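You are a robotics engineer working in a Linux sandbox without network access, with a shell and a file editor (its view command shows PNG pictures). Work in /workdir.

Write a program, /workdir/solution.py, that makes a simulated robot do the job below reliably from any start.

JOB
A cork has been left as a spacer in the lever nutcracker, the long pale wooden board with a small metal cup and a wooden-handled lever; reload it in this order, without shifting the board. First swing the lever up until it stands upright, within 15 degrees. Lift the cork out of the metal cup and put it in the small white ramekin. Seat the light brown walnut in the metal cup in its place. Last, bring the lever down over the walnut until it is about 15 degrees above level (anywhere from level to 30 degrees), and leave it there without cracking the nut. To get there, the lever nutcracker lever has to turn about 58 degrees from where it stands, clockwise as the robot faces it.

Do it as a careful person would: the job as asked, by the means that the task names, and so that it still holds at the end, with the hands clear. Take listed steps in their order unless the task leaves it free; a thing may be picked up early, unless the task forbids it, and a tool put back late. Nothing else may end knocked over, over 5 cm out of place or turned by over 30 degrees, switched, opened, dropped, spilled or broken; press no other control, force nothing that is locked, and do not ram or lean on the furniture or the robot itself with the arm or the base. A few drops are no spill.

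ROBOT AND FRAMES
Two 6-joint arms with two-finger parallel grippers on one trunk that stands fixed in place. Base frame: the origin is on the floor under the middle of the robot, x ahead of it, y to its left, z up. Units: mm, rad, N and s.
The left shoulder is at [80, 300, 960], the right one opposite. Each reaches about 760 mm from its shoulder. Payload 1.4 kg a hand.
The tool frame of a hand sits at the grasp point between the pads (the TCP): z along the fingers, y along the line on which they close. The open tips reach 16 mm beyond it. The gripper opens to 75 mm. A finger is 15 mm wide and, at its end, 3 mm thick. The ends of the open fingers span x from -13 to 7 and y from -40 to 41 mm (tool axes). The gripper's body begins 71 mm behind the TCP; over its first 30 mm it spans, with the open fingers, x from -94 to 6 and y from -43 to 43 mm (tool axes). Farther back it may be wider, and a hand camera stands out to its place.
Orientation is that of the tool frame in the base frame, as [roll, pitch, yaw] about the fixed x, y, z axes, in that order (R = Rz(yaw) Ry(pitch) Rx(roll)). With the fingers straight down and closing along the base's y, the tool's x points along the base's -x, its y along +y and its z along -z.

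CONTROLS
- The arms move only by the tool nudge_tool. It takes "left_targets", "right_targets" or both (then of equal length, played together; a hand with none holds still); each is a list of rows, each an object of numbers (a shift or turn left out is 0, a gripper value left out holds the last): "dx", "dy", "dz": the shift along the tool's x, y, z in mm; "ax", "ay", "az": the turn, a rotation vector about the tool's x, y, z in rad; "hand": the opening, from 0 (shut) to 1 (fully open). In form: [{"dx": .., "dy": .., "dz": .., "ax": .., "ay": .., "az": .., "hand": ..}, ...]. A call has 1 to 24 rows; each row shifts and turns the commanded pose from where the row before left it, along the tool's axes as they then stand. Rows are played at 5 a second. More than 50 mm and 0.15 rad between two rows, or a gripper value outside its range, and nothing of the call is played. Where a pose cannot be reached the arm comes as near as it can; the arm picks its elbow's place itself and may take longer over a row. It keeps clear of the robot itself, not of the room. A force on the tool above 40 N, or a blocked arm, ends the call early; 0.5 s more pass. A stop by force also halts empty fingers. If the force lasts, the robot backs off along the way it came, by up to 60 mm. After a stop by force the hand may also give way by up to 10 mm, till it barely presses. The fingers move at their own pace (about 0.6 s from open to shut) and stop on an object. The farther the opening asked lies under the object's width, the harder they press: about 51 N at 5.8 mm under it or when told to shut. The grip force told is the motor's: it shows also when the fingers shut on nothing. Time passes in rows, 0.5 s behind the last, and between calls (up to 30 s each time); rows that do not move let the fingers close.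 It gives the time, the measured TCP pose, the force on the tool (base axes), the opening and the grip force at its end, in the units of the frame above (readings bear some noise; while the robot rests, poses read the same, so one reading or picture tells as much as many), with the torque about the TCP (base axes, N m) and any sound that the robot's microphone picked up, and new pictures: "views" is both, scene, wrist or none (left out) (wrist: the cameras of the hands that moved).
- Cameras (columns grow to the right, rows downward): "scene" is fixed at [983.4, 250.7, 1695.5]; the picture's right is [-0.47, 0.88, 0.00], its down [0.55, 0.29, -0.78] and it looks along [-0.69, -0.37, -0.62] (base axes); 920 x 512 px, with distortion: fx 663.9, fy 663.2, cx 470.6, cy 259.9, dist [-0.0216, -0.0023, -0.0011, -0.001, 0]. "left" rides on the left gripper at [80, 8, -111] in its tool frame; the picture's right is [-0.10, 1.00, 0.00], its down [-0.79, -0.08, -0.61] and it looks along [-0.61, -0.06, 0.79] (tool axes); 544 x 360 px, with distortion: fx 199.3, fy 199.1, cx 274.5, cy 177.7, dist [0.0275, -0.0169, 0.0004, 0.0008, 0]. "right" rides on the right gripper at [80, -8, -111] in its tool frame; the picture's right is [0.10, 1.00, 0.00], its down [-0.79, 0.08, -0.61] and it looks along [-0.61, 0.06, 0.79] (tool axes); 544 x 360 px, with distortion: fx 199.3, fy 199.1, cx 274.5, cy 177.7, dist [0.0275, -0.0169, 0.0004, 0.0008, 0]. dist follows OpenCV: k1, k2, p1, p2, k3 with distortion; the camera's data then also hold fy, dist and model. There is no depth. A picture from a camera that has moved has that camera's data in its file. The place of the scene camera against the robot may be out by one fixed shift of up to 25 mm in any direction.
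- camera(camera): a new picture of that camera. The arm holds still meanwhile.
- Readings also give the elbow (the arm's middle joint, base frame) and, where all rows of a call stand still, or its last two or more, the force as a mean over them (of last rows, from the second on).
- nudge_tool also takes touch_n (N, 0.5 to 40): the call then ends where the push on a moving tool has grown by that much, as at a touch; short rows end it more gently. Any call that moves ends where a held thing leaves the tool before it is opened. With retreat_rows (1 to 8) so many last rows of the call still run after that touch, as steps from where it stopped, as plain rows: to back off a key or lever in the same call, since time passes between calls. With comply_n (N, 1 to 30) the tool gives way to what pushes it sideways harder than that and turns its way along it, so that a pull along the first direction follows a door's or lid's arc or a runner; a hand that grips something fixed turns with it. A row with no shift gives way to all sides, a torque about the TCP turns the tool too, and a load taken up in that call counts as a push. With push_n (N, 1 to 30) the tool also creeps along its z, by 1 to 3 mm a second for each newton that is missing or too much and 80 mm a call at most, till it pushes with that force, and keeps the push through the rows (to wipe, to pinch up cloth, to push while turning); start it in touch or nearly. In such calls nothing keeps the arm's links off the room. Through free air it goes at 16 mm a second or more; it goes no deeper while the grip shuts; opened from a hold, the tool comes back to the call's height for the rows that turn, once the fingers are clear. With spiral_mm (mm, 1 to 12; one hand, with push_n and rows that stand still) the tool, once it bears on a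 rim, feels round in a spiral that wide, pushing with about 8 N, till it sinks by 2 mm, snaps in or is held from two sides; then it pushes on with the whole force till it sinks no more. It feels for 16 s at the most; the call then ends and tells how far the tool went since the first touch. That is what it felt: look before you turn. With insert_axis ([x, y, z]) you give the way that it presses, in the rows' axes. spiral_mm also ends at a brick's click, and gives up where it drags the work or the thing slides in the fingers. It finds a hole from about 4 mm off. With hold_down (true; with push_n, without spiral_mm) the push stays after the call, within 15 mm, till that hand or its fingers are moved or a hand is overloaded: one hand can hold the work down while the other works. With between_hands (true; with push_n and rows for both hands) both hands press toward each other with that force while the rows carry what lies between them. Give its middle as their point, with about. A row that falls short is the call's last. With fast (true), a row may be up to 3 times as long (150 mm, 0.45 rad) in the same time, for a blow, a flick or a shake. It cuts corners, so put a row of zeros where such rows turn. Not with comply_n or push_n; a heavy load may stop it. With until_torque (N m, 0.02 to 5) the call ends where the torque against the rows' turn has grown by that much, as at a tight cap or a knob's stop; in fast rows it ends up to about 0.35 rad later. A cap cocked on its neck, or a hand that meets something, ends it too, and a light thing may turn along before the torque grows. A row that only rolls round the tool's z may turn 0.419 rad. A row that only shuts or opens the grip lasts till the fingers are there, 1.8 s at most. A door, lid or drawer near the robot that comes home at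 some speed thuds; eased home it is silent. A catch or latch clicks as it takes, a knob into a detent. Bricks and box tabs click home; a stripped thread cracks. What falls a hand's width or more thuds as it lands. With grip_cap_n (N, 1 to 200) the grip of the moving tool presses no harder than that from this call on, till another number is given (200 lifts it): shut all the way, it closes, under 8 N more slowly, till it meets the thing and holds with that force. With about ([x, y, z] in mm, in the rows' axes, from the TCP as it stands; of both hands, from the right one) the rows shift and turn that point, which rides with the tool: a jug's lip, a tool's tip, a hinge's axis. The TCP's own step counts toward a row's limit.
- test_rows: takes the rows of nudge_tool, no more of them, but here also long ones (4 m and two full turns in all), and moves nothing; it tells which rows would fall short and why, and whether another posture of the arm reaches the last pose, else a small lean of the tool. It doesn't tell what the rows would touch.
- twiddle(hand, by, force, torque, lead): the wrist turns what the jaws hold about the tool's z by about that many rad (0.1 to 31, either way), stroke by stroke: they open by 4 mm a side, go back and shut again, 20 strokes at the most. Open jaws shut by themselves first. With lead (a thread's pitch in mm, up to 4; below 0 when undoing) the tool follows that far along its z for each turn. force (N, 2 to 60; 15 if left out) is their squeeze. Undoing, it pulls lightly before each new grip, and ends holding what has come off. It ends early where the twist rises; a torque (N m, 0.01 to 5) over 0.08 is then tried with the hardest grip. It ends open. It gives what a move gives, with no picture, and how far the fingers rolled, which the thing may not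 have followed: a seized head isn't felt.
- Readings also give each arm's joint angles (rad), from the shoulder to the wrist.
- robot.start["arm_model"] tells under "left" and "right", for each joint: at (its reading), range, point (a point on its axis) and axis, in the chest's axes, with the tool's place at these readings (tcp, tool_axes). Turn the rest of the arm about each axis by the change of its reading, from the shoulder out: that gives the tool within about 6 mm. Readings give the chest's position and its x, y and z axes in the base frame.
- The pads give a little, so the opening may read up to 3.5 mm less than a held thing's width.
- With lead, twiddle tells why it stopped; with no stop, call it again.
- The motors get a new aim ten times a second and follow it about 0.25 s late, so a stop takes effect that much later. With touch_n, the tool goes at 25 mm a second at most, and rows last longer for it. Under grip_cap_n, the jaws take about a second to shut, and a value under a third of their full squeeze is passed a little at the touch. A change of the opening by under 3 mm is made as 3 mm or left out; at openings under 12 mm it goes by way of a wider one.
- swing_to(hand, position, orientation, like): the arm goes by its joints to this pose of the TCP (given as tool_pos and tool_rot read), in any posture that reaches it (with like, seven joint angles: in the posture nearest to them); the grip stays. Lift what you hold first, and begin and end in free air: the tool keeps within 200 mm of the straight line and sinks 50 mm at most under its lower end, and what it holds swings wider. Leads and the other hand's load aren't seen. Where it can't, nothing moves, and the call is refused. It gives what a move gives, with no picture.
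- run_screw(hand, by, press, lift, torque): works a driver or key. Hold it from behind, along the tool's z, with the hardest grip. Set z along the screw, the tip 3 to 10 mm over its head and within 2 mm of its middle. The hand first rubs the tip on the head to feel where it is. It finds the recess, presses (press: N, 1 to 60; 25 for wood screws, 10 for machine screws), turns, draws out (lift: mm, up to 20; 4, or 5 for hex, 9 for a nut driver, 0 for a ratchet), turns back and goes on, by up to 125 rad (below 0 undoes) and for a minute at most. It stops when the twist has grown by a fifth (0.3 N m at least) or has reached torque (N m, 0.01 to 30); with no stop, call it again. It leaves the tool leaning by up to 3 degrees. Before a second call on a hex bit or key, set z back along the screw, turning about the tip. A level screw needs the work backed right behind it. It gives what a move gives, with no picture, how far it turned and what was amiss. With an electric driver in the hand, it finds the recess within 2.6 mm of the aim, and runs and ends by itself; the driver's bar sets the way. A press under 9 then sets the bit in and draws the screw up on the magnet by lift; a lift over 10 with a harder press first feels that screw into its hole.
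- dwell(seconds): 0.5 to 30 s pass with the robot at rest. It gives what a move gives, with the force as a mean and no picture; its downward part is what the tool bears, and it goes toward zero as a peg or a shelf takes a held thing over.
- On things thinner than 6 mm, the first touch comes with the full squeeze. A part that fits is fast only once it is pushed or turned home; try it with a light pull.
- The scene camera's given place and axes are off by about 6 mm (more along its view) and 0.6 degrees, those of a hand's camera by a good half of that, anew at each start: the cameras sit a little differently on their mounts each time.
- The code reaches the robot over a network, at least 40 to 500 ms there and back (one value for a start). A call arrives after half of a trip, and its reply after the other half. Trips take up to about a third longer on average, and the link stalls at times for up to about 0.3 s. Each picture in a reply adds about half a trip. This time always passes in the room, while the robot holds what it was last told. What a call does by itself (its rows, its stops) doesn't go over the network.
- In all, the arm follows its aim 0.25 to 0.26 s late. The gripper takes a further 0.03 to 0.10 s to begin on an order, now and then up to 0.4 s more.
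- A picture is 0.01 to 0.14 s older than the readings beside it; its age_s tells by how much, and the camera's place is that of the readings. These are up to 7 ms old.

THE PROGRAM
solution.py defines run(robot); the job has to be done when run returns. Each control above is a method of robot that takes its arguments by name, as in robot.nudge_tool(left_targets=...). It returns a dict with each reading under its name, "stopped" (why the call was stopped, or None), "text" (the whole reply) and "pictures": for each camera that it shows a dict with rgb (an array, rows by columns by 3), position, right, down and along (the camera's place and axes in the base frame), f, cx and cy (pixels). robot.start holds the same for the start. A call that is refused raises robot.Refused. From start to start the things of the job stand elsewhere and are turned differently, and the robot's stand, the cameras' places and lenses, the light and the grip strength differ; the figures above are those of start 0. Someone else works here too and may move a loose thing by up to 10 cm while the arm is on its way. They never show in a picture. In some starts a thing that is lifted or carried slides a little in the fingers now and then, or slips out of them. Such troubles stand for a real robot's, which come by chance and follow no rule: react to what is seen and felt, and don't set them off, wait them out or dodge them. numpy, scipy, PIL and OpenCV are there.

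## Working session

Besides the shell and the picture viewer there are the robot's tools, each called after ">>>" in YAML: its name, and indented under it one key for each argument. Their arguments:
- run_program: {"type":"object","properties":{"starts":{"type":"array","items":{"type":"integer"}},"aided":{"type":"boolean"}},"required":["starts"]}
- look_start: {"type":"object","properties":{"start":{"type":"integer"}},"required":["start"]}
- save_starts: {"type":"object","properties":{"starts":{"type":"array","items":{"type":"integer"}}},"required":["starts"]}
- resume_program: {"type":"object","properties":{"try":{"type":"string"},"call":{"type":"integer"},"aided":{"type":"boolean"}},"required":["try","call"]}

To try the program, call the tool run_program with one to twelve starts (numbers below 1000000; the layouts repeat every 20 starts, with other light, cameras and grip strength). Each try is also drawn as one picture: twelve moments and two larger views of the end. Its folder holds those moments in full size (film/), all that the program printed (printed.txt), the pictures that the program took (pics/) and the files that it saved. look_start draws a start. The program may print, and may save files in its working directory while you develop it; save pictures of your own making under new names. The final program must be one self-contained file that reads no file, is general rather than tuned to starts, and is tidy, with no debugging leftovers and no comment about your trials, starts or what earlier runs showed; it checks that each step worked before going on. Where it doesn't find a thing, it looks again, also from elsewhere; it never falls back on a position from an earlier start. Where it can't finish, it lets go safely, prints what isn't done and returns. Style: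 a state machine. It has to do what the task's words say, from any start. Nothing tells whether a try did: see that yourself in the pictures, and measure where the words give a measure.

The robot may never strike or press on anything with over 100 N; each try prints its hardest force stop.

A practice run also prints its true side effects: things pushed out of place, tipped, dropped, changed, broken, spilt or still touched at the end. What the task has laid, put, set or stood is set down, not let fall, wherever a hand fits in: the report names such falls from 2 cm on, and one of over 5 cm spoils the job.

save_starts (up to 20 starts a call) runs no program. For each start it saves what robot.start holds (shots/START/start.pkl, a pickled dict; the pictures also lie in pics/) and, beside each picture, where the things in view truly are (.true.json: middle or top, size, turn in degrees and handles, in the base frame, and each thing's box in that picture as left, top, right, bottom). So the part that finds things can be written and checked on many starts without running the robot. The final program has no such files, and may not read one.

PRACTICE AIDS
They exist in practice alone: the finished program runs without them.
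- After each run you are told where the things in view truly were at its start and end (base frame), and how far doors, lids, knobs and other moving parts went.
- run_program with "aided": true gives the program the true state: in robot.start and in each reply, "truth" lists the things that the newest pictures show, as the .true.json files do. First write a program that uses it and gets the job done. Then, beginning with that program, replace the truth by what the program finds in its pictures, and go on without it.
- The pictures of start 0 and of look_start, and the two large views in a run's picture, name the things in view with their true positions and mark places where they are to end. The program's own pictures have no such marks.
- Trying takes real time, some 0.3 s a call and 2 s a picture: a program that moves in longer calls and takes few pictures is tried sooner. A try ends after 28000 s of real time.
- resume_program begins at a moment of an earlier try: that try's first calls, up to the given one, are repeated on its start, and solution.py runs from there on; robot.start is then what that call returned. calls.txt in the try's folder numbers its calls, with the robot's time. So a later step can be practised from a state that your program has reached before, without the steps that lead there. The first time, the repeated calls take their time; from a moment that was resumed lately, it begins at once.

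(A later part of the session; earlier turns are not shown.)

```bash
cd /workdir && cat src/b_arm.py
```

```text
# ---------------------------------------------------------------- the arms

SHOULDER_OFFSET, UPPER_ARM, FOREARM, FOREARM_BEND, WRIST = 20.0, 264.0, 252.3, 0.2402, 74.0
TCP_FROM_WRIST = np.array([44.0, 0.0, 166.5])
JOINT_LOW = np.array([-2.2, -1.2, 0.58, -1.5, -1.45, -2.0])
JOINT_HIGH = np.array([2.2, 2.0, 2.8, 1.5, 1.45, 2.0])
JOINT_STOPS = np.array([[-2.5, -1.5, 0.45, -1.52, -1.52, -2.04], [2.5, 2.04, 3.0, 1.52, 1.52, 2.04]])
JOINT_STIFFNESS = np.array([80.0, 80.0, 80.0, 10.0, 10.0, 10.0]) * 1000
JOINT_FRICTION = np.array([0.004, 0.007, 0.007, 0.005, 0.005, 0.004])
JOINT_SLACK = np.array([0.012, 0.025, 0.022, 0.018, 0.015, 0.015])
FULL_OPENING = 75.0
# A finger's cross sections: tool z, tool x of its back edge, thickness. Its front edge is straight.
FINGER = [(15, -5, 3), (8, -11, 4), (0, -17, 5), (-10, -26, 6.5), (-20, -35, 10), (-30, -46, 14),
          (-40, -58, 17), (-48, -72, 20), (-57, -92, 22)]
FINGER_FRONT = 7.0


def hand_balls(sign, opening):
    """Balls (x, y, z, radius) in the tool's frame that outline the fingers, the body and the camera."""
    balls = []
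    for (z, back, thickness), side in itertools.product(FINGER, (-1, 1)):
        count = int((FINGER_FRONT - back) / (thickness + 1)) + 1
        balls += [(x, side * (opening + thickness) / 2, z, thickness / 2)
                  for x in np.linspace(back + 0.4 * thickness, FINGER_FRONT - 0.4 * thickness, count)]
    for z in (-68, -90):
        balls += [(x, y, z, 0) for x in np.linspace(-94, 6, 8) for y in (-43, 43)]
        balls += [(x, y, z, 0) for x in (-94, 6) for y in np.linspace(-29, 29, 5)]
    balls += [(-44, 0, z, 31) for z in (-105, -130, -155, -180)] + [(-83, 0, -100, 16)]
    balls += [(x, sign * 5, -123, 8) for x in range(0, 80, 18)] + [(89, sign * 9, -123, 18)]
    return np.array(balls, float)


class Arm:
    """Kinematics and motion of one arm.

    The joints act as springs between command and reading, and their readings are off by angles that are
    learnt from the hand's camera. Joint values are as read or commanded; tool poses are the true ones.
    """

    def __init__(self, rig, side):
        self.rig, self.side = rig, side
        self.sign = 1 if side == "left" else -1
        self.base = np.array([60.0, 300.0 * self.sign, 0.0]) + rig.reading["chest position"]
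        self.command = self.joints
        self.lead_up, self.lead_down = JOINT_FRICTION, -JOINT_FRICTION
        self.sightings = [np.hstack([75 * np.eye(6), np.zeros((6, 1))])]
        self.offsets, self.local_error = np.zeros(6), np.eye(4)
        self.mount = None
        self.load = None

    @property
    def read_pose(self):
        reading = self.rig.reading
        return pose_of(Rotation.from_euler("xyz", reading[self.side + "_tool_rot"]).as_matrix(),
                       reading[self.side + "_tool_pos"])

    @property
    def joints(self):
        return self.invert(self.read_pose)

    @property
    def pose(self):
        return self.tool_at(self.joints)

    @property
    def opening(self):
        return self.rig.reading[self.side + "_width"]

    def invert(self, pose):
        """Swivel, shoulder, elbow, wrist pitch, yaw and roll; the elbow is straight if out of reach."""
        tool_x, tool_z = pose[..., :3, 0], pose[..., :3, 2]
        wrist = pose[..., :3, 3] - pose[..., :3, :3] @ TCP_FROM_WRIST - self.base
        ahead = unit(wrist * [1, 1, 0])
        yaw = np.arcsin(np.clip((tool_z * np.cross(Z, ahead)).sum(-1), -1, 1))
        pitch = np.arctan2((tool_z * ahead).sum(-1), tool_z[..., 2]) % (2 * np.pi)
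        out = length(wrist[..., :2]) - SHOULDER_OFFSET - WRIST * np.sin(pitch)
        up = wrist[..., 2] - WRIST * np.cos(pitch)
        bend = np.arccos(np.clip((out ** 2 + up ** 2 - UPPER_ARM ** 2 - FOREARM ** 2)
                                 / (2 * UPPER_ARM * FOREARM), -1, 1))
        shoulder = np.arctan2(out, up) - np.arctan2(FOREARM * np.sin(bend), UPPER_ARM + FOREARM * np.cos(bend))
        elbow = bend + FOREARM_BEND
        unrolled = np.cos(pitch)[..., None] * ahead - np.sin(pitch)[..., None] * Z
        roll = np.arctan2((np.cross(unrolled, tool_x) * tool_z).sum(-1), (unrolled * tool_x).sum(-1))
        swivel = np.arctan2(ahead[..., 1], ahead[..., 0])
        return np.stack([swivel, shoulder, elbow, pitch - shoulder - elbow, yaw, roll], -1)

    def chain(self, joints):
        """The tool's pose, and the places of shoulder, elbow, pitch joint and yaw motor."""
        swivel, shoulder, elbow, wrist, yaw, roll = np.moveaxis(joints, -1, 0)[..., None]
        ahead = np.cos(swivel) * X + np.sin(swivel) * Y

        def along(angle):
            return np.sin(angle) * ahead + np.cos(angle) * Z

        pitch = shoulder + elbow + wrist
        at_shoulder = self.base + SHOULDER_OFFSET * ahead
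        at_elbow = at_shoulder + UPPER_ARM * along(shoulder)
        at_pitch = at_elbow + FOREARM * along(shoulder + elbow - FOREARM_BEND)
        at_wrist = at_pitch + WRIST * along(pitch)
        unrolled = along(pitch + np.pi / 2)
        tool_z = np.cos(yaw) * along(pitch) + np.sin(yaw) * np.cross(Z, ahead)
        tool_x = np.cos(roll) * unrolled + np.sin(roll) * np.cross(tool_z, unrolled)
        axes = np.stack([tool_x, np.cross(tool_z, tool_x), tool_z], -1)
        at_motor = at_wrist - 63 * unrolled
        return pose_of(axes, at_wrist + axes @ TCP_FROM_WRIST), (at_shoulder, at_elbow, at_pitch, at_motor)

    def tool_at(self, joints):
        return self.chain(joints + self.offsets)[0] @ self.local_error

    def solve(self, pose):
        return self.invert(pose @ np.linalg.inv(self.local_error)) - self.offsets

    def room(self, joints):
        """How far the joints are from their limits; below 0 the posture is not to be used."""
        low = JOINT_LOW + np.maximum(-self.offsets * np.eye(6)[2], 0)
        return np.minimum(joints - low, JOINT_HIGH - joints).min(-1)

    def learn(self, joints, seen):
        """Take in that the tool was seen at a pose while the joints read so."""
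        step = 1e-4
        modelled = self.chain(joints + self.offsets)[0]
        poses = np.vstack([self.chain(joints + self.offsets + step * np.eye(6))[0], [seen]])
        errors = np.hstack([poses[:, :3, 3] - modelled[:3, 3], 200 * turn_vector(modelled[:3, :3].T @ poses[:, :3, :3])])
        gains = errors[:6].T / step
        self.sightings.append(np.column_stack([gains, errors[6] + gains @ self.offsets]))
        equations = np.vstack(self.sightings)
        self.offsets = np.linalg.lstsq(equations[:, :6], equations[:, 6], rcond=None)[0]
        self.local_error = np.linalg.inv(self.chain(joints + self.offsets)[0]) @ seen

    def balls(self, joints, opening):
        """Middles and radii of balls that outline the whole arm."""
        pose, (shoulder, elbow, pitch, motor) = self.chain(joints + self.offsets)
        pose = pose @ self.local_error
        hand = hand_balls(self.sign, opening)
        links = [motor] + [a + (b - a) * share for a, b in ((shoulder, elbow), (elbow, pitch))
                           for share in (0.2, 0.4, 0.6, 0.8, 1.0)]
        middles = hand[:, :3] @ np.swapaxes(pose[..., :3, :3], -1, -2) + pose[..., None, :3, 3]
        return np.concatenate([middles, np.stack(links, -2)], -2), np.r_[hand[:, 3], np.full(len(links), 44.0)]

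    def pressing(self, pose, force, point):
        """The joint command that makes the arm, held at a pose, exert a force at a point."""
        joints, step = self.solve(pose), 1e-5
        local = np.append(to_inner(pose, point), 1)
        motion = (self.tool_at(joints + step * np.eye(6)) - self.tool_at(joints)) @ local / step
        return joints + motion[:, :3] @ force / JOINT_STIFFNESS

    def follow(self, path, pace):
        """Command a path of joint values, easing in and out, at about pace mm a row."""
        path = np.vstack([self.command, np.clip(path, *JOINT_STOPS)])
        fine = np.vstack([np.linspace(a, b, 12, endpoint=False) for a, b in zip(path, path[1:])] + [path[-1]])
        poses = self.chain(fine)[0]
        steps = np.linalg.inv(poses[:-1]) @ poses[1:]
        effort = np.maximum(length(steps[:, :3, 3]), 340 * length(turn_vector(steps[:, :3, :3])))
        way = np.r_[0, np.cumsum(effort + 1e-9)]
        count = int(way[-1] / pace) + (3 if way[-1] > pace else 1)
        speed = np.minimum(np.minimum(np.arange(count), np.arange(count)[::-1]) + 1, 3)
        marks = np.r_[0, np.cumsum(speed)] / speed.sum() * way[-1]
        stations = np.stack([np.interp(marks, way, column) for column in fine.T], -1)
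        poses = self.chain(stations)[0]
        steps = np.linalg.inv(poses[:-1]) @ poses[1:]
        rows = [dict(zip(("dx", "dy", "dz", "ax", "ay", "az"), row))
                for row in np.hstack([steps[:, :3, 3], turn_vector(steps[:, :3, :3])]).tolist()]
        for first in range(0, len(rows), 24):
            reply = self.rig.nudge(**{self.side + "_targets": rows[first:first + 24]})
            if reply["stopped"] or "out of reach" in reply["text"]:
                self.command = self.joints
                raise Setback(f"the {self.side} arm was held up ({reply['stopped'] or reply['text']})")
        self.command = path[-1]

    def swing(self, route, pace):
        """Move through free air, where the command can differ from the reading only by the joints' slack."""
        self.follow(route, pace)
        self.command = self.joints + np.clip(self.command - self.joints, -JOINT_SLACK, JOINT_SLACK)

    def straight(self, goal, pace=15.0):
        """Move the tool along a straight line."""
        start = self.pose
        shares = np.linspace(0, 1, 7)[1:, None]
        rotation = start[:3, :3] @ turn(shares * turn_vector(start[:3, :3].T @ goal[:3, :3]))
        path = self.solve(pose_of(rotation, start[:3, 3] + shares * (goal[:3, 3] - start[:3, 3])))
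        self.follow(path, pace)

    def settle(self, goal, tolerance=1.0):
        """Bring the reading onto a nearby goal, leading each joint by what its friction takes."""
        wanted = self.solve(goal)
        for _ in range(5):
            if length(self.pose[:3, 3] - goal[:3, 3]) < tolerance:
                break
            before = self.joints
            lag, lead = wanted - before, self.command - before
            lead = np.where(lag > 0, np.maximum(lead, self.lead_up), np.minimum(lead, self.lead_down))
            lead = np.where(np.abs(lag) < 0.0007, (self.lead_up + self.lead_down) / 2, lead)
            self.follow(wanted + np.clip(lead, -0.035, 0.035), 6.0)
            moved, lead = self.joints - before, self.command - self.joints
            self.lead_up = np.where(moved > 0.002, lead, self.lead_up)
            self.lead_down = np.where(moved < -0.002, lead, self.lead_down)

    def go_exactly(self, goal, pace=15.0):
        self.straight(goal, pace)
        self.settle(goal)

    def set_fingers(self, opening, force=200.0):
        self.rig.nudge(**{self.side + "_targets": [{"hand": opening / FULL_OPENING}, {}, {}]}, grip_cap_n=force)


class Rig:
    """The robot with its latest readings."""

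    def __init__(self, robot):
        self.robot, self.reading = robot, robot.start
        self.arms = self.left, self.right = Arm(self, "left"), Arm(self, "right")

    def other(self, arm):
        return self.right if arm is self.left else self.left

    def nudge(self, **arguments):
        try:
            self.reading = self.robot.nudge_tool(**arguments)
        except self.robot.Refused as refusal:
            raise Setback(f"a move was refused ({refusal})") from refusal
        return self.reading

    def look(self, arms, scene=False):
        """New views from some hands, and after them the scene camera's if it is asked for."""
        still = {arm.side + "_targets": [{}] for arm in arms}
        pictures = self.nudge(**still, views="both" if scene else "wrist")["pictures"]
        views = []
        for arm in arms:
            picture = pictures[arm.side]
            mount = np.linalg.inv(arm.read_pose) @ camera_pose(picture) if arm.mount is None else arm.mount
            views.append(HandView(picture, arm, mount))
        if scene:
            views.append(View(pictures["scene"], Body([], camera_pose(pictures["scene"])), np.eye(4)))
        return views
```

```bash
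cd /workdir && cat src/c_vision.py
```

```text
# ---------------------------------------------------------------- seeing

def camera_pose(picture):
    return pose_of(np.column_stack([picture["right"], picture["down"], picture["along"]]), picture["position"])


class View:
    """A picture, taken by a camera that is mounted on a body."""
    play = (15, 15, 15, 0.012, 0.012, 0.012)

    def __init__(self, picture, carrier, mount):
        self.carrier, self.mount = carrier, mount
        self.focal = np.array([picture["f"], picture.get("fy", picture["f"])])
        self.centre = np.array([picture["cx"], picture["cy"]])
        self.distortion = picture.get("dist", np.zeros(5))
        rgb = cv2.GaussianBlur(np.asarray(picture["rgb"], np.float32), (0, 0), 0.6)
        usual = rgb[(rgb.min(-1) > 40) & (rgb.max(-1) < 240)]
        self.rgb = rgb / np.median(usual / usual.mean(1, keepdims=True), 0)

    @property
    def pose(self):
        return self.carrier.pose @ self.mount

    @property
    def eye(self):
        return self.pose[:3, 3]

    def pixels(self, points):
        local = to_inner(self.pose, points)
        x, y = np.moveaxis(local[..., :2] / np.maximum(local[..., 2:], 1), -1, 0)
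        k1, k2, p1, p2, k3 = self.distortion
        square = np.minimum(x * x + y * y, 3)
        gain = 1 + square * (k1 + square * (k2 + square * k3)) + 2 * np.clip(p1 * y + p2 * x, -0.1, 0.1)
        return np.stack([x * gain + p2 * square, y * gain + p1 * square], -1) * self.focal + self.centre

    def colours(self, points):
        """Red, green and blue at points of space; not a number where they are not to be seen."""
        pixels = self.pixels(points).astype(np.float32).reshape(-1, points.shape[-2], 2)
        colours = cv2.remap(self.rgb, pixels, None, cv2.INTER_LINEAR, borderValue=(np.nan,) * 3)
        return colours.reshape(points.shape)


class HandView(View):
    """A picture from a hand's camera, with the posture in which it was taken."""
    play = (6, 6, 6, 0.035, 0.035, 0.035)

    def __init__(self, picture, arm, mount):
        super().__init__(picture, Body([], arm.pose), mount)
        self.arm, self.joints, self.opening = arm, arm.joints, arm.opening

    def hide_hand(self):
        """Blank out the fingers and the gripper's body."""
        blocks = [list(itertools.product((-94, 6), (-47, 47), (-61, -120)))]
        for side in (-1, 1):
            finger = [(x, side * (self.opening / 2 + y), z) for z, back, thickness in FINGER
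                      for x in (back, FINGER_FRONT) for y in (0, 1.25 * thickness)]
            blocks += [finger[first:first + 8] for first in range(0, len(finger) - 4, 4)]
        mask = np.zeros(self.rgb.shape[:2], np.uint8)
        for block in blocks:
            corners = np.round(self.pixels(to_outer(self.carrier.pose, block))).astype(np.int32)
            cv2.fillConvexPoly(mask, cv2.convexHull(corners), 1)
        self.rgb[cv2.dilate(mask, np.ones((5, 5), np.uint8)) > 0] = np.nan


def saturation(colours):
    red, green, blue = np.moveaxis(colours, -1, 0)
    top = np.maximum(np.maximum(red, green), blue)
    return (top - np.minimum(np.minimum(red, green), blue)) / (top + 20)


def edge_strength(finish, inside, outside):
    """How well a step between two colours fits the edge of a thing with this finish."""
    red, green, blue = np.moveaxis(np.nan_to_num(np.sqrt(inside + 30) - np.sqrt(outside + 30)), -1, 0)
    light, warmth = np.abs(red + green + blue) / 3, red - blue
    if finish == "wood":
        return (warmth + 0.15 * light) * (inside[..., 0] > 0.97 * inside[..., 1])
    if finish == "brown":
        return (np.abs(warmth) + 0.4 * light) * (inside[..., 0] > np.maximum(inside[..., 1], 1.15 * inside[..., 2]))
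    if finish == "china":
        return (0.8 * light + np.abs(warmth)) * (saturation(inside) < 0.2)
    return 0.4 * light + 0.5 * np.abs(warmth)


def contrast(view, finish, points, normals, reach):
    """Up to 1: how much more the colour changes across an outline than along it, within reach of it."""
    tangents = np.cross(normals, unit(points - view.eye))
    across, along = (edge_strength(finish, view.colours(points - reach * way), view.colours(points + reach * way))
                     for way in (normals, tangents))
    return np.tanh((across - np.abs(along)) / 0.8).mean(-1)


FINGERTIPS = np.array([[7.0, -39.0, 12.0], [7.0, 39.0, 12.0]])


def true_mount(views):
    """The camera's pose on the hand, shifted so that it sees the open fingers' tips where they are.

    The brightest of several pictures leaves only the fingers dark; each ends in the tip of a wedge.
    """
    mount = views[0].mount
    patch = (grid(np.arange(22, -28, -0.4), np.arange(-15, 15, 0.25)) @ [Z, Y]).reshape(125, 120, 3)
    rays = []
    for tip in FINGERTIPS:
        light = np.max([view.colours(to_outer(view.carrier.pose, tip + patch)).mean(-1) for view in views], 0)
        dark = (light < 0.5 * (light.min() + np.median(light[:60]))).astype(np.uint8)
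        dark = cv2.morphologyEx(dark, cv2.MORPH_OPEN, cv2.getStructuringElement(cv2.MORPH_ELLIPSE, (5, 5)))
        labels = cv2.connectedComponents(dark)[1]
        wedge = patch[labels == labels[-1, light[-1].argmin()]]
        rays.append(unit(tip + wedge[:12].mean(0) - mount[:3, 3]))
    across = np.array([np.eye(3) - np.outer(ray, ray) for ray in rays])
    return pose_of(mount[:3, :3], np.linalg.solve(across.sum(0), np.einsum("nij,nj->i", across, FINGERTIPS)))


def open_outlines(view, bodies, others=()):
    """For each part of the bodies: its body, the part, and what neither they nor others cover of its outline."""
    parts = [(body, part) for body in dict.fromkeys([*bodies, *others]) for part in body.solids()]
    outlines = [part.outline(view.eye, 120 if part.name == BOARD.name else 40) for _, part in parts]
    for (body, part), (points, normals) in zip(parts, outlines):
        rays = points - view.eye
        seen = np.isfinite(view.colours(points)[:, 0]) & (body in bodies)
        for (_, other), (_, other_normals) in zip(parts, outlines):
            behind = seen & ((unit(rays) @ other_normals.T).max(1) < 0.005)
            if other is not part and behind.any():
                nearer = points[behind] - np.geomspace(0.02, 0.9, 60)[:, None, None] * rays[behind]
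                seen[behind] = other.distance(nearer).min(0) > 2
        if seen.any():
            yield body, part, points[seen], normals[seen]


def edge_profiles(view, part, points, normals, offsets):
    """Edge strength at offsets (in pixels) along each normal."""
    pixel = length(points - view.eye)[:, None, None] / view.focal[0] * normals[:, None]
    spots = points[:, None] + offsets[:, None] * pixel
    return np.maximum(edge_strength(part.finish, view.colours(spots - pixel), view.colours(spots + pixel)), 0)


def motion_gains(body, points, normals):
    """How far points move along their normals for each shift and turn of a body, in its own axes."""
    local, directions = to_inner(body.pose, points), normals @ body.pose[:3, :3]
    return np.hstack([directions, np.cross(local, directions)])


def fit(views, bodies, plays, coarsest=10.0, others=()):
    """Move bodies and cameras until the outlines lie on the pictures' edges, from coarse to fine.

    plays gives, for each body that may move, how unsure its three shifts and three turns are.
    """
    movers = list(plays)
    starts = [body.place for body in movers]
    spread = np.concatenate([plays[body] for body in movers])
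    state = np.zeros(len(spread))
    for blur in [*np.geomspace(coarsest, 1, int(np.log(coarsest) / 0.35) + 2), 1.0]:
        offsets = np.arange(-3 * blur - 2, 3 * blur + 2.1, 0.5)
        profiles, gains = [], []
        for view in views:
            for body, part, points, normals in open_outlines(view, bodies, others):
                signs = [(mover in (body, body.parent)) - (mover is view.carrier) for mover in movers]
                gain = np.hstack([sign * motion_gains(mover, points, normals) for sign, mover in zip(signs, movers)])
                gains.append(gain * spread * view.focal[0] / length(points - view.eye)[:, None])
                profiles.append(edge_profiles(view, part, points, normals, offsets) ** 2)
        if not profiles:
            return
        profiles, gains = np.vstack(profiles), np.vstack(gains)
        profiles /= profiles.sum(1, keepdims=True) + 2
        step = np.zeros(len(state))
        for _ in range(12):
            belief = profiles * np.exp(-0.5 * ((offsets - (gains @ step)[:, None]) / blur) ** 2)
            total = belief.sum(1) + 1e-9
            weighted = gains.T * total / (total + 0.15) / (2 * blur ** 2)
            step = np.linalg.solve(weighted @ gains + np.eye(len(state)), weighted @ (belief @ offsets / total) - state)
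        state += step
        for body, start, motion in zip(movers, starts, (state * spread).reshape(-1, 6)):
            body.place = start @ pose_of(turn(motion[3:]), motion[:3])
```

```bash
cd /workdir && cat src/c2_find.py
```

```text
def search(view, part, poses, span, reach):
    """Slide a part over a level square around each pose; gives (score, pose) pairs, the best first."""
    steps = np.linspace(-span / 2, span / 2, int(span / reach) + 1)
    offsets = grid(steps, steps) @ [X, Y]
    found = []
    for pose in poses:
        solid = replace(part, pose=pose @ part.pose)
        if np.isfinite(view.colours(solid.pose[:3, 3] + offsets)).any():
            points, normals = solid.outline(view.eye, 28)
            scores = contrast(view, part.finish, points + offsets[:, None], normals, reach)
            found.append((scores.max(), shifted(pose, offsets[scores.argmax()])))
    return sorted(found, key=lambda pair: -pair[0])


def likeness(view, body, part, others):
    """How clearly a part of a body shows in a picture (up to 1), and how many outline points tell that."""
    for _, solid, points, normals in open_outlines(view, [body], others):
        if solid.name == part.name:
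            reach = 1.8 * length(points - view.eye)[:, None] / view.focal[0] + 0.5
            return contrast(view, part.finish, points, normals, reach), len(points)
    return 0.0, 0


def evidence(views, body, part, others):
    """The likeness over several pictures; it counts for less where little of the outline is in sight."""
    scores, counts = np.transpose([likeness(view, body, part, others) for view in views])
    weights = counts * (0.3 + np.maximum(scores, 0))
    return scores @ weights / (weights.sum() + 6)


def brownness(colours, least_saturation):
    """The share of the visible colours that are brown."""
    colours = colours[np.isfinite(colours[..., 0])]
    red, green, blue = colours.T
    hue = (green - blue) / np.maximum(red - blue, 1)
    return ((saturation(colours) > least_saturation) & (hue > 0.3) & (hue < 0.8)).sum() / max(len(colours), 1)


def inner_colours(view, body):
    solid = body.solids()[0]
    middle = solid.pose[:3, 3]
    return view.colours(middle + np.multiply.outer([0.25, 0.5, 0.75], solid.outline(view.eye, 24)[0] - middle))


# ---------------------------------------------------------------- what stands on the counter

LEVER_PLAY = (0, 0, 0, 0.05, 0, 0)


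class World:
    """What is known of the nutcracker, the loose things of the job and the clutter around them."""

    def __init__(self, place):
        self.cracker = Body([BOARD, *FITTINGS], place)
        self.lever = Body([BAR, HANDLE], lever_frame(0.0), self.cracker)
        self.things = {}
        self.clutter = []

    @property
    def counter(self):
        return self.cracker.pose[2, 3]

    @property
    def cup(self):
        return to_outer(self.cracker.pose, CUP_FLOOR)

    @property
    def angle(self):
        return turn_vector(self.lever.place[:3, :3])[0]

    def bodies(self):
        return [self.cracker, self.lever, *self.things.values()]

    def site(self, point):
        """What lies under a point, and the height of its surface."""
        if length((point - self.cup)[:2]) < 13:
            return "cup", self.cup[2]
        if RAMEKIN in self.things and length((point - self.things[RAMEKIN].pose[:3, 3])[:2]) < RAMEKIN.radius:
            return "ramekin", self.counter + RAMEKIN_FLOOR
        if BOARD.distance(to_inner(self.cracker.pose, point) * [1, 1, 0] + BOARD.pose[2, 3] * Z) < 0:
            return "board", self.counter + BOARD_TOP
        return "counter", self.counter

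    def site_of(self, part):
        return self.site(self.things[part].pose[:3, 3])[0] if part in self.things else None

    def resting(self, part, rotation, point):
        """The pose of a thing that rests, turned so, on the surface under a point."""
        return pose_of(rotation, [*point[:2], self.site(point)[1] + part.extent(rotation[2])])

    def gaps(self, points, ignore=None, angles=None):
        """Distances of points from what stands up from the counter, and from the surfaces."""
        local = to_inner(self.cracker.pose, points)
        flat = np.minimum(local[..., 2], BOARD.distance(local))
        standing = [160 - local[..., 0]] + [part.distance(local) for part in FITTINGS[:2]]
        for angle in [self.angle] if angles is None else angles:
            standing += [part.distance(to_inner(lever_frame(angle), local)) for part in (BAR, HANDLE)]
        for part, thing in self.things.items():
            if part is not ignore:
                inner = to_inner(thing.pose, points)
                hollow = part.radius + 1 - RAMEKIN_WALL - length(inner[..., :2]) if part is RAMEKIN else -np.inf
                standing.append(np.maximum(part.distance(inner), hollow))
        return np.min(standing + [part.distance(points) for part in self.clutter], 0), flat


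def sliding_play(body):
    """The play of a thing that may slide and turn on its surface."""
    upward = np.abs(body.pose[2, :3])
    return np.r_[10 - 9.3 * upward, 0.02 + 0.25 * upward]


def align(views, world, coarsest):
    """Fit everything that is known to several pictures at once."""
    plays = {view.carrier: view.play for view in views}
    plays.update({world.cracker: (30, 30, 3, 0, 0, 0.15), world.lever: LEVER_PLAY})
    plays.update({thing: sliding_play(thing) for thing in world.things.values()})
    fit(views, world.bodies(), plays, coarsest)


def find_nutcracker(views):
    """A new world with the nutcracker in it, or None. The cameras' poses are corrected by it."""
    poses = [pose_of(turn(yaw * Z), [x, y, USUAL_COUNTER_HEIGHT]) @ placed(0, -BOARD.pose[1, 3], 0)
             for x, y in grid(range(420, 781, 120), range(-300, 301, 120)) for yaw in np.radians(range(-32, 33, 8))]
    guesses = sorted((pair for view in views for pair in search(view, BOARD, poses, 120, 10)[:1]),
                     key=lambda pair: -pair[0])
    read_places = [view.carrier.place for view in views]
    for _, place in guesses:
        world = World(place)
        plays = {view.carrier: view.play for view in views}
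        fit(views, [world.cracker], {**plays, world.cracker: (40, 40, 3, 0, 0, 0.2)}, 18)
        if evidence(views, world.cracker, BOARD, []) > 0.7:
            levers = [Body([BAR, HANDLE], lever_frame(angle), world.cracker) for angle in np.radians(range(-6, 98))]
            world.lever = max(levers, key=lambda lever: sum(
                contrast(view, solid.finish, *solid.outline(view.eye, 28), 4) for view in views
                for solid in lever.solids()))
            align(views, world, 3)
            if evidence(views, world.lever, HANDLE, [world.cracker]) > 0.35:
                return world
        for view, read_place in zip(views, read_places):
            view.carrier.place = read_place
    return None


def squares(low, high, span):
    """The middles of squares that cover a level rectangle."""
    return grid(*(np.arange(a + span / 2, b + span / 2, span) for a, b in zip(low, high))) @ [X, Y]


NEEDED_EVIDENCE = {RAMEKIN: 0.55, WALNUT: 0.68, CORK: 0.5}
NEEDED_BROWN = {WALNUT: (0.42, 0.8), CORK: (0.15, 0.5)}


def best_match(views, world, part, poses, span):
    """The body that best shows a loose thing in the squares around some poses, or None."""
    others = [body for body in world.bodies() if part not in body.parts]

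    def can_rest(pose):
        rested = world.resting(part, pose[:3, :3], pose[:3, 3])[:3, 3]
        room = min(world.gaps(rested, part))
        return abs(rested[2] - pose[2, 3]) < 8 and room > 0.75 * min(part.extent(X), part.extent(Z))

    def has_colour(view, body):
        if part not in NEEDED_BROWN:
            return True
        least_saturation, share = NEEDED_BROWN[part]
        TRACE2("brown", brownness(inner_colours(view, body), least_saturation))
        return brownness(inner_colours(view, body), least_saturation) > share

    best, best_score = None, 0.0
    for view in views:
        guesses = (pose for _, pose in search(view, part, poses, span, 4.5 if part is RAMEKIN else 3) if can_rest(pose))
        for pose in itertools.islice(guesses, 3):
            body = Body([part], world.resting(part, pose[:3, :3], pose[:3, 3]))
            fit(views, [body], {body: sliding_play(body)}, 2.5, others)
            score = evidence(views, body, part, others)
            needed = NEEDED_EVIDENCE[part] * (1 if world.site(body.pose[:3, 3])[0] == "counter" else 0.6)
            TRACE2(part.name, world.site(body.pose[:3, 3])[0], body.pose[:3, 3], score)
            if score > max(best_score, needed) and can_rest(body.pose) and has_colour(view, body):
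                best, best_score = body, score
        if best_score > 0.85:
            break
    TRACE("match", part.name, best and best.pose[:3, 3], best_score)
    return best


def find_thing(views, world, part, expected=None, radius=np.inf):
    """Look for a loose thing at the pose where it is expected, then on the counter and the board around."""
    if expected is not None:
        found = best_match(views, world, part, [expected], 18)
        if found:
            return found
    spots = squares([300, -540], [world.cup[0] + 110, 540], 60) + world.counter * Z
    if part is not RAMEKIN:
        spots = np.vstack([spots, to_outer(world.cracker.pose, squares([-60, -30], [60, 265], 60) + BOARD_TOP * Z)])
    if expected is not None:
        spots = spots[length(spots - expected[:3, 3]) < radius]
    rotations = [np.eye(3)]
    if part is CORK:
        rotations += [turn(heading * Z) @ turn(np.pi / 2 * Y) for heading in np.radians(range(0, 180, 30))]
    return best_match(views, world, part, [pose_of(rotation, spot + part.extent(rotation[2]) * Z)
                                           for spot in spots for rotation in rotations], 60)


def cork_in_ramekin(view, world):
    """The cork as a body in the ramekin, if a view from above shows its brown inside the rim; else None."""
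    ramekin = world.things[RAMEKIN].pose[:3, 3]
    disc = grid(range(-32, 33, 2), range(-32, 33, 2)) @ [X, Y]
    mouth = ramekin + RAMEKIN.extent(Z) * Z + disc[length(disc) < 33]
    TRACE("mouth", unit(view.eye - ramekin)[2], length(view.eye - ramekin), brownness(view.colours(mouth), 0.28))
    if brownness(view.colours(mouth), 0.28) > 0.03:
        return Body([CORK], world.resting(CORK, np.eye(3), ramekin))
    return None


def find_clutter(views, world):
    """Balls around colourful things that two pictures show at the same place, and that are not of the job."""
    step = 4
    xs, ys = np.arange(300, world.cup[0] + 90, step), np.arange(-620, 620, step)
    plane = (grid(xs, ys) @ [X, Y] + (world.counter + 20) * Z).reshape(len(xs), len(ys), 3)
    saturations = np.array([saturation(view.colours(plane)) for view in views])
    colourful = (saturations > 0.4).sum(0) >= np.maximum(0.6 * np.isfinite(saturations).sum(0), 2)
    colourful &= np.minimum(*world.gaps(plane)) > 12
    blobs = cv2.morphologyEx(colourful.astype(np.uint8), cv2.MORPH_OPEN, np.ones((6, 6), np.uint8))
    count, labels = cv2.connectedComponents(blobs)
    areas = [plane[labels == label] for label in range(1, count)]
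    return [ball("clutter", "", placed(*area.mean(0)), min(step * np.sqrt(len(area) / np.pi) + 3, 45)) for area in areas]


LOAD_PLAY = (1.5, 0.7, 4, 0.01, 0.15, 0)


def held_body(arm, part, pose):
    """A thing as the fingers have closed on it, in the tool's frame.

    Its y lies along the closing line. Its z is the cork's axis, or else lies across the camera's line of sight.
    """
    place = np.linalg.inv(arm.pose) @ pose
    axis = place[:3, 2] if part is CORK else np.cross(Y, place[:3, 3] - arm.mount[:3, 3])
    axis = unit(axis * [1, 0, 1])
    return Body([part], pose_of(np.column_stack([np.cross(Y, axis), Y, axis]), place[:3, 3] * [1, 0, 1]))


def lying_like(axis):
    """The rotation of a cork that lies with its axis under the given one."""
    return turn(np.arctan2(axis[1], axis[0]) * Z) @ turn(np.pi / 2 * Y)
```

```bash
cd /workdir && cat src/d_plan.py
```

```text
# ---------------------------------------------------------------- planning

def clearance(world, arm, joints, opening, ignore=None, angles=None, tips_down=False):
    """The least gap between the arm and the world, less an allowance that grows away from the fingertips.

    With tips_down the fingertips may come down to a surface.
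    """
    middles, radii = arm.balls(joints, opening)
    standing, flat = world.gaps(middles, ignore, angles)
    from_tips = length(middles - arm.tool_at(joints)[..., None, :3, 3])
    if tips_down:
        flat = flat + np.where(from_tips < 45, 20, 0)
    return (np.minimum(standing, flat) - radii - 0.03 * np.minimum(from_tips, 250)).min(-1)


def gap_between(arm, joints, opening, other, other_joints, other_opening):
    """The least gap between each of one arm's postures and all given postures of the other."""
    middles, radii = arm.balls(np.atleast_2d(joints), opening)
    others, other_radii = other.balls(np.atleast_2d(other_joints), other_opening)
    other_radii = np.tile(other_radii, len(others))
    return np.array([((cdist(one, others.reshape(-1, 3)) - other_radii).min(1) - radii).min() for one in middles])


def find_route(world, arm, other, goal):
    """Joint waypoints to a goal that keep the arm and its load clear of the world and the other arm."""
    ends = np.array([arm.joints, goal])

    def gaps(joints):
        least = np.minimum(clearance(world, arm, joints, arm.opening),
                           gap_between(arm, joints, arm.opening, other, other.joints, other.opening) - 35)
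        if arm.load:
            least = np.minimum(least, np.minimum(*world.gaps((arm.tool_at(joints) @ arm.load.place)[:, :3, 3])) - 22)
        return least

    def distances(first, second):
        a, b = (arm.balls(joints, 0)[0][:, ::10] for joints in (first, second))
        return length(a[:, None] - b).mean(-1)

    def is_clear(a, b):
        joints = np.linspace(a, b, int(np.abs(b - a).max() / 0.05) + 3)
        return np.all(gaps(joints) >= np.minimum((end_gaps + 0.1 * distances(joints, ends)).min(1), 28))

    end_gaps = gaps(ends) - 3
    if is_clear(*ends):
        return ends[1:]
    random = np.random.default_rng(0)
    vias = ends[0] + np.clip(random.uniform(-0.2, 1.2, (400, 1)), 0, 1) * (ends[1] - ends[0])
    boldness = random.uniform(0.1, 1, (400, 1))
    vias = arm.solve(shifted(arm.tool_at(vias + boldness * random.normal(0, 0.2, (400, 6))),
                             boldness * random.normal([-40, 0, 90], 90, (400, 3))))
    nearest = arm.tool_at(ends)[:, 0, 3].min() - 15 if arm.load else 250
    vias = vias[(arm.room(vias) > 0) & (arm.tool_at(vias)[:, 0, 3] > nearest)]
    nodes = np.vstack([ends, vias[gaps(vias) > 28] if len(vias) else vias])
    costs = distances(nodes, nodes) + 20 * (1 - np.eye(len(nodes)))
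    totals = costs[0][:, None] + costs + costs[1]
    linked = functools.cache(lambda a, b: a == b or is_clear(nodes[a], nodes[b]))
    for a, b in zip(*np.unravel_index(np.argsort(totals, None), totals.shape)):
        if linked.cache_info().currsize > 900:
            break
        if linked(0, a) and linked(b, 1) and linked(a, b):
            return nodes[[a, b, 1]]
    raise Setback(f"there is no clear way for the {arm.side} arm")


def plan_viewpoint(world, arm, target, elevation):
    """A tool pose from which the hand's camera sees a target from nearby, about so many degrees from above."""
    choices = attitudes(range(-90, 91, 15), range(5, 61, 5))
    sights = choices @ arm.mount[:3, :3] @ unit(Z - 0.33 * Y)
    poses = pose_of(choices, target - 250 * sights - choices @ arm.mount[:3, 3])
    joints = arm.solve(poses)
    usable = (arm.room(joints) > 0.03) & (clearance(world, arm, joints, arm.opening) > 35)
    if not usable.any():
        return None
    costs = np.abs(np.degrees(np.arcsin(-sights[:, 2])) - elevation) + 8 * np.abs(joints[:, 4:]).sum(1)
    return poses[usable][costs[usable].argmin()]


ATTITUDES = np.vstack([attitudes(range(-120, 121, 10), range(-2, 63, 4)),
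                       attitudes(range(50, 121, 10), range(-10, 20, 5), (-20, -30))])
# How far, in degrees, a held thing is tipped between any two of these attitudes.
TIPPING = np.degrees(np.arccos(np.clip(ATTITUDES[:, 2] @ ATTITUDES[:, 2].T, -1, 1)))
PINCH = np.array([-2.0, 0.0, 7.0])
RELAY_COST = 7.0


def stands(part, rotation):
    return part is CORK and abs(rotation[2, 2]) > 0.7


def stations(world, pose):
    """Tool poses on the way down to a grasp, last first: at it, over it, near it and far from it."""
    rise = 48 if world.site(pose[..., :3, 3].reshape(-1, 3)[0])[0] == "ramekin" else 18
    back = pose[..., :3, 2] * [1, 1, 0]
    return np.stack([shifted(pose, up * Z - away * back)
                     for up, away in ((0, 0), (rise, 0), (rise + 14, 40), (rise + 36, 85))], -3)


def grasp_poses(world, part, pose, putting):
    """For each attitude, the tool's pose on a thing. In the ramekin it is put beyond the middle."""
    site, surface = world.site(pose[:3, 3])
    height = 34 if stands(part, pose) else 20 if site == "ramekin" else max(part.extent(X), 13.5)
    pinch = np.array([*pose[:2, 3], surface + height])
    if putting and site == "ramekin":
        pinch = pinch + 12 * ATTITUDES[:, :, 2] * [1, 1, 0]
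    return pose_of(ATTITUDES, pinch - ATTITUDES @ PINCH)


def finger_gap(world, part, pose, putting):
    """How far the fingers open beside a thing; there is little room at the cup and in the ramekin."""
    narrow = world.site(pose[:3, 3])[0] in ("cup", "ramekin")
    return 2 * part.extent(X) + (8 if putting else 11) + (0 if narrow else 10)


def rate_grasps(world, arm, part, pose, putting):
    """For each attitude, the merit of taking or leaving a thing so: mostly the room that the hand has."""
    joints = arm.solve(stations(world, grasp_poses(world, part, pose, putting)))
    room = arm.room(joints).min(1)
    askew = np.abs(ATTITUDES[:, :, 1] @ pose[:3, 2]) * (part is CORK and (stands(part, pose) or not putting))
    usable = (room > 0.02) & (askew < (0.2 if stands(part, pose) else 0.75))
    merits = np.full(len(ATTITUDES), -np.inf)
    if usable.any():
        gaps = clearance(world, arm, joints[usable], finger_gap(world, part, pose, putting), part, tips_down=True)
        gap = (gaps - [0, 0, 3, 12]).min(1)
        camera_height = ATTITUDES[usable, 2] @ [80, 0, -111]
        merits[usable] = (np.minimum(gap, 12) + 0.15 * np.minimum(gap, 30) - 15 * np.maximum(0.2 - room[usable], 0)
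                          - 0.02 * np.maximum(80 - camera_height, 0) - np.abs(joints[usable, 0, 4:]).sum(1) / 2
                          - 15 * askew[usable])
    return merits


def goal_pose(world, part, rotation):
    """Where a thing is to end."""
    return world.resting(part, rotation, world.things[RAMEKIN].pose[:3, 3] if part is CORK else world.cup)


def after_carrying(part, merits, cost):
    """The merits of putting a thing down, in a row for each attitude in which it may have been taken."""
    return merits - (cost if part is CORK else 0.01) * TIPPING


def plan_pick(world, arms, part):
    """The arm and the attitude for taking a thing, with an eye on where it has to go."""
    pose = world.things[part].pose
    goal = goal_pose(world, part, pose[:3, :3])
    picks = np.array([rate_grasps(world, arm, part, pose, False) for arm in arms])
    puts = np.array([after_carrying(part, rate_grasps(world, arm, part, goal, True), 0.4).max(1) for arm in arms])
    merits = np.maximum(np.minimum(picks, puts), np.minimum(picks, puts.max()) - RELAY_COST) + 0.2 * picks
    TRACE("pick", part.name, picks.max(1), puts.max(1), merits.max(1))
    if merits.max() < -15:
        raise Setback(f"no hand can bring the {part.name} to its place")
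    side, choice = np.unravel_index(merits.argmax(), merits.shape)
    return arms[side], choice, picks[side, choice]


def free_spots(world, part, arms):
    """Bare places on the counter or the board, those first that the arms reach best."""
    front = min([body.pose[0, 3] - 15 for body in world.things.values()] + [world.cup[0] - 100])
    spots = squares([front - 10, -400], [world.cup[0] + 10, 400], 20) + (world.counter + 15) * Z
    beside_board = BOARD.distance(to_inner(world.cracker.pose, spots)) > 40
    spots = spots[beside_board & (world.gaps(spots, part)[0] > 50)]
    stretch = np.max([length((spots - arm.base)[:, :2]) for arm in arms], 0)
    costs = np.maximum(stretch, 520) + 0.3 * length(spots - arms[0].pose[:3, 3])
    return spots[np.argsort(costs)][:24:2]


def plan_parking(world, arms, part, rotation, taken):
    """A pose on the counter for the first arm's load, from which the last arm can take it, and the attitude."""
    options = []
    for spot in free_spots(world, part, arms):
        pose = world.resting(part, rotation, spot)
        puts = after_carrying(part, rate_grasps(world, arms[0], part, pose, True), 2.0)[taken]
        options.append((min(puts.max(), rate_grasps(world, arms[-1], part, pose, False).max()), pose, puts.argmax()))
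        TRACE("spot", spot, puts.max(), options[-1][0])
        if options[-1][0] > 6:
            break
    merit, pose, choice = max(options, key=lambda option: option[0], default=(-np.inf, None, None))
    if merit < -12:
        raise Setback(f"there is no free place for the {part.name}")
    return pose, choice


def plan_put(world, arm, other, part, rotation, taken, pick_merit):
    """Where and in which attitude to leave a load: at its goal, or on the counter for the other hand."""
    goal = goal_pose(world, part, rotation)
    own = after_carrying(part, rate_grasps(world, arm, part, goal, True), 0.4)[taken]
    relayed = min(pick_merit, rate_grasps(world, other, part, goal, True).max()) - RELAY_COST
    TRACE("put", own.max(), relayed)
    if own.max() > max(relayed - 2, -15):
        return goal, own.argmax()
    return plan_parking(world, [arm, other], part, rotation, taken)


HANDLE_OPENING = 52.0
HANDLE_STANDOFF = placed(0, 0, -65)
HOLDING_FORCE = 25.0
PRESSING_TIP = np.array([4.0, 0.0, 16.0])


def lever_command(world, arm, grip, angle, force):
    """The joint command for a hand on the handle that pushes the lever upward (below 0: downward).

    A downward push also bears toward the hinge, so that the board's hinge end stays on the counter.
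    """
    frame = world.cracker.pose @ lever_frame(angle)
    push = frame[:3, :3] @ (force * Z + 1.1 * min(force, 0) * np.sin(angle) ** 2 * Y)
    return arm.pressing(frame @ grip, push, to_outer(frame, 230 * Y))


def plan_lever_grip(world, arm, target):
    """The hand's pose in the lever's frame that leaves the joints the most room over the whole swing."""
    force = 10 * np.sign(target - world.angle)
    options = []
    for slant, dip in np.radians(grid(range(-5, 46, 10), (0, 10, 20))):
        axes = turn(dip * Y) @ turn(slant * Z) @ np.column_stack([-Y, -Z, X])
        grip = pose_of(axes, 190 * Y + 10 * axes[:, 2])
        ends = world.cracker.pose @ lever_frame([world.angle, target]) @ grip
        joints = [*arm.solve(ends), *arm.solve(ends @ HANDLE_STANDOFF)]
        gap = clearance(world, arm, np.array(joints), HANDLE_OPENING, angles=[]).min()
        joints += [lever_command(world, arm, grip, angle, force) for angle in np.linspace(world.angle, target, 5)]
        room = arm.room(np.array(joints)).min()
        options.append((min(room, 0.12) + min(gap, 15) / 100 - 0.1 * (abs(slant - np.radians(25)) + dip), grip))
        TRACE2(np.degrees([slant, dip]), room, gap, options[-1][0])
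    return max(options, key=lambda option: option[0])[1]


def plan_hold(world, arm, other, grip, lowest):
    """A pose for pressing shut fingers on the board's free end, clear of the lever and the hand on it."""
    angles = lowest + np.radians([0, 12, 24, 40])
    grips = world.cracker.pose @ lever_frame(angles) @ grip
    sweep = other.solve(np.vstack([grips, grips[:1] @ HANDLE_STANDOFF]))
    choices = attitudes(range(-90, 61, 15), range(-10, 61, 10), range(-50, 1, 10))
    spots = to_outer(world.cracker.pose, np.array([[0, 242, 0], [-20, 242, 0], [-10, 225, 0]]) + BOARD_TOP * Z)
    poses = np.concatenate([pose_of(choices, spot - choices @ PRESSING_TIP) for spot in spots])
    joints = arm.solve(np.stack([poses, shifted(poses, 50 * Z)], 1))
    room = arm.room(joints).min(1)
    usable = [spare > 0.05 and arm.room(arm.pressing(pose, -HOLDING_FORCE * Z, to_outer(pose, PRESSING_TIP))) > 0.03
              for pose, spare in zip(poses, room)]
    poses, joints, room = poses[usable], joints[usable], room[usable]
    if not len(poses):
        raise Setback(f"the {arm.side} hand cannot reach the board")
    middles, radii = arm.balls(joints, 0)
    gaps = np.array([(world.gaps(middles, angles=angles)[0] - radii).min((1, 2)),
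                     clearance(world, arm, joints[:, 0], 0, angles=[], tips_down=True) + 12,
                     gap_between(arm, joints[:, 0], 0, other, sweep, HANDLE_OPENING) - 20])
    merits = (-5 * np.log(np.exp(-gaps / 5).sum(0)) + 15 * np.minimum(room, 0.2)
              - 15 * poses[:, 2, 2] - np.abs(joints[:, 0, 5]))
    TRACE("hold", gaps[:, merits.argmax()], joints[merits.argmax(), 0])
    return poses[merits.argmax()]
```

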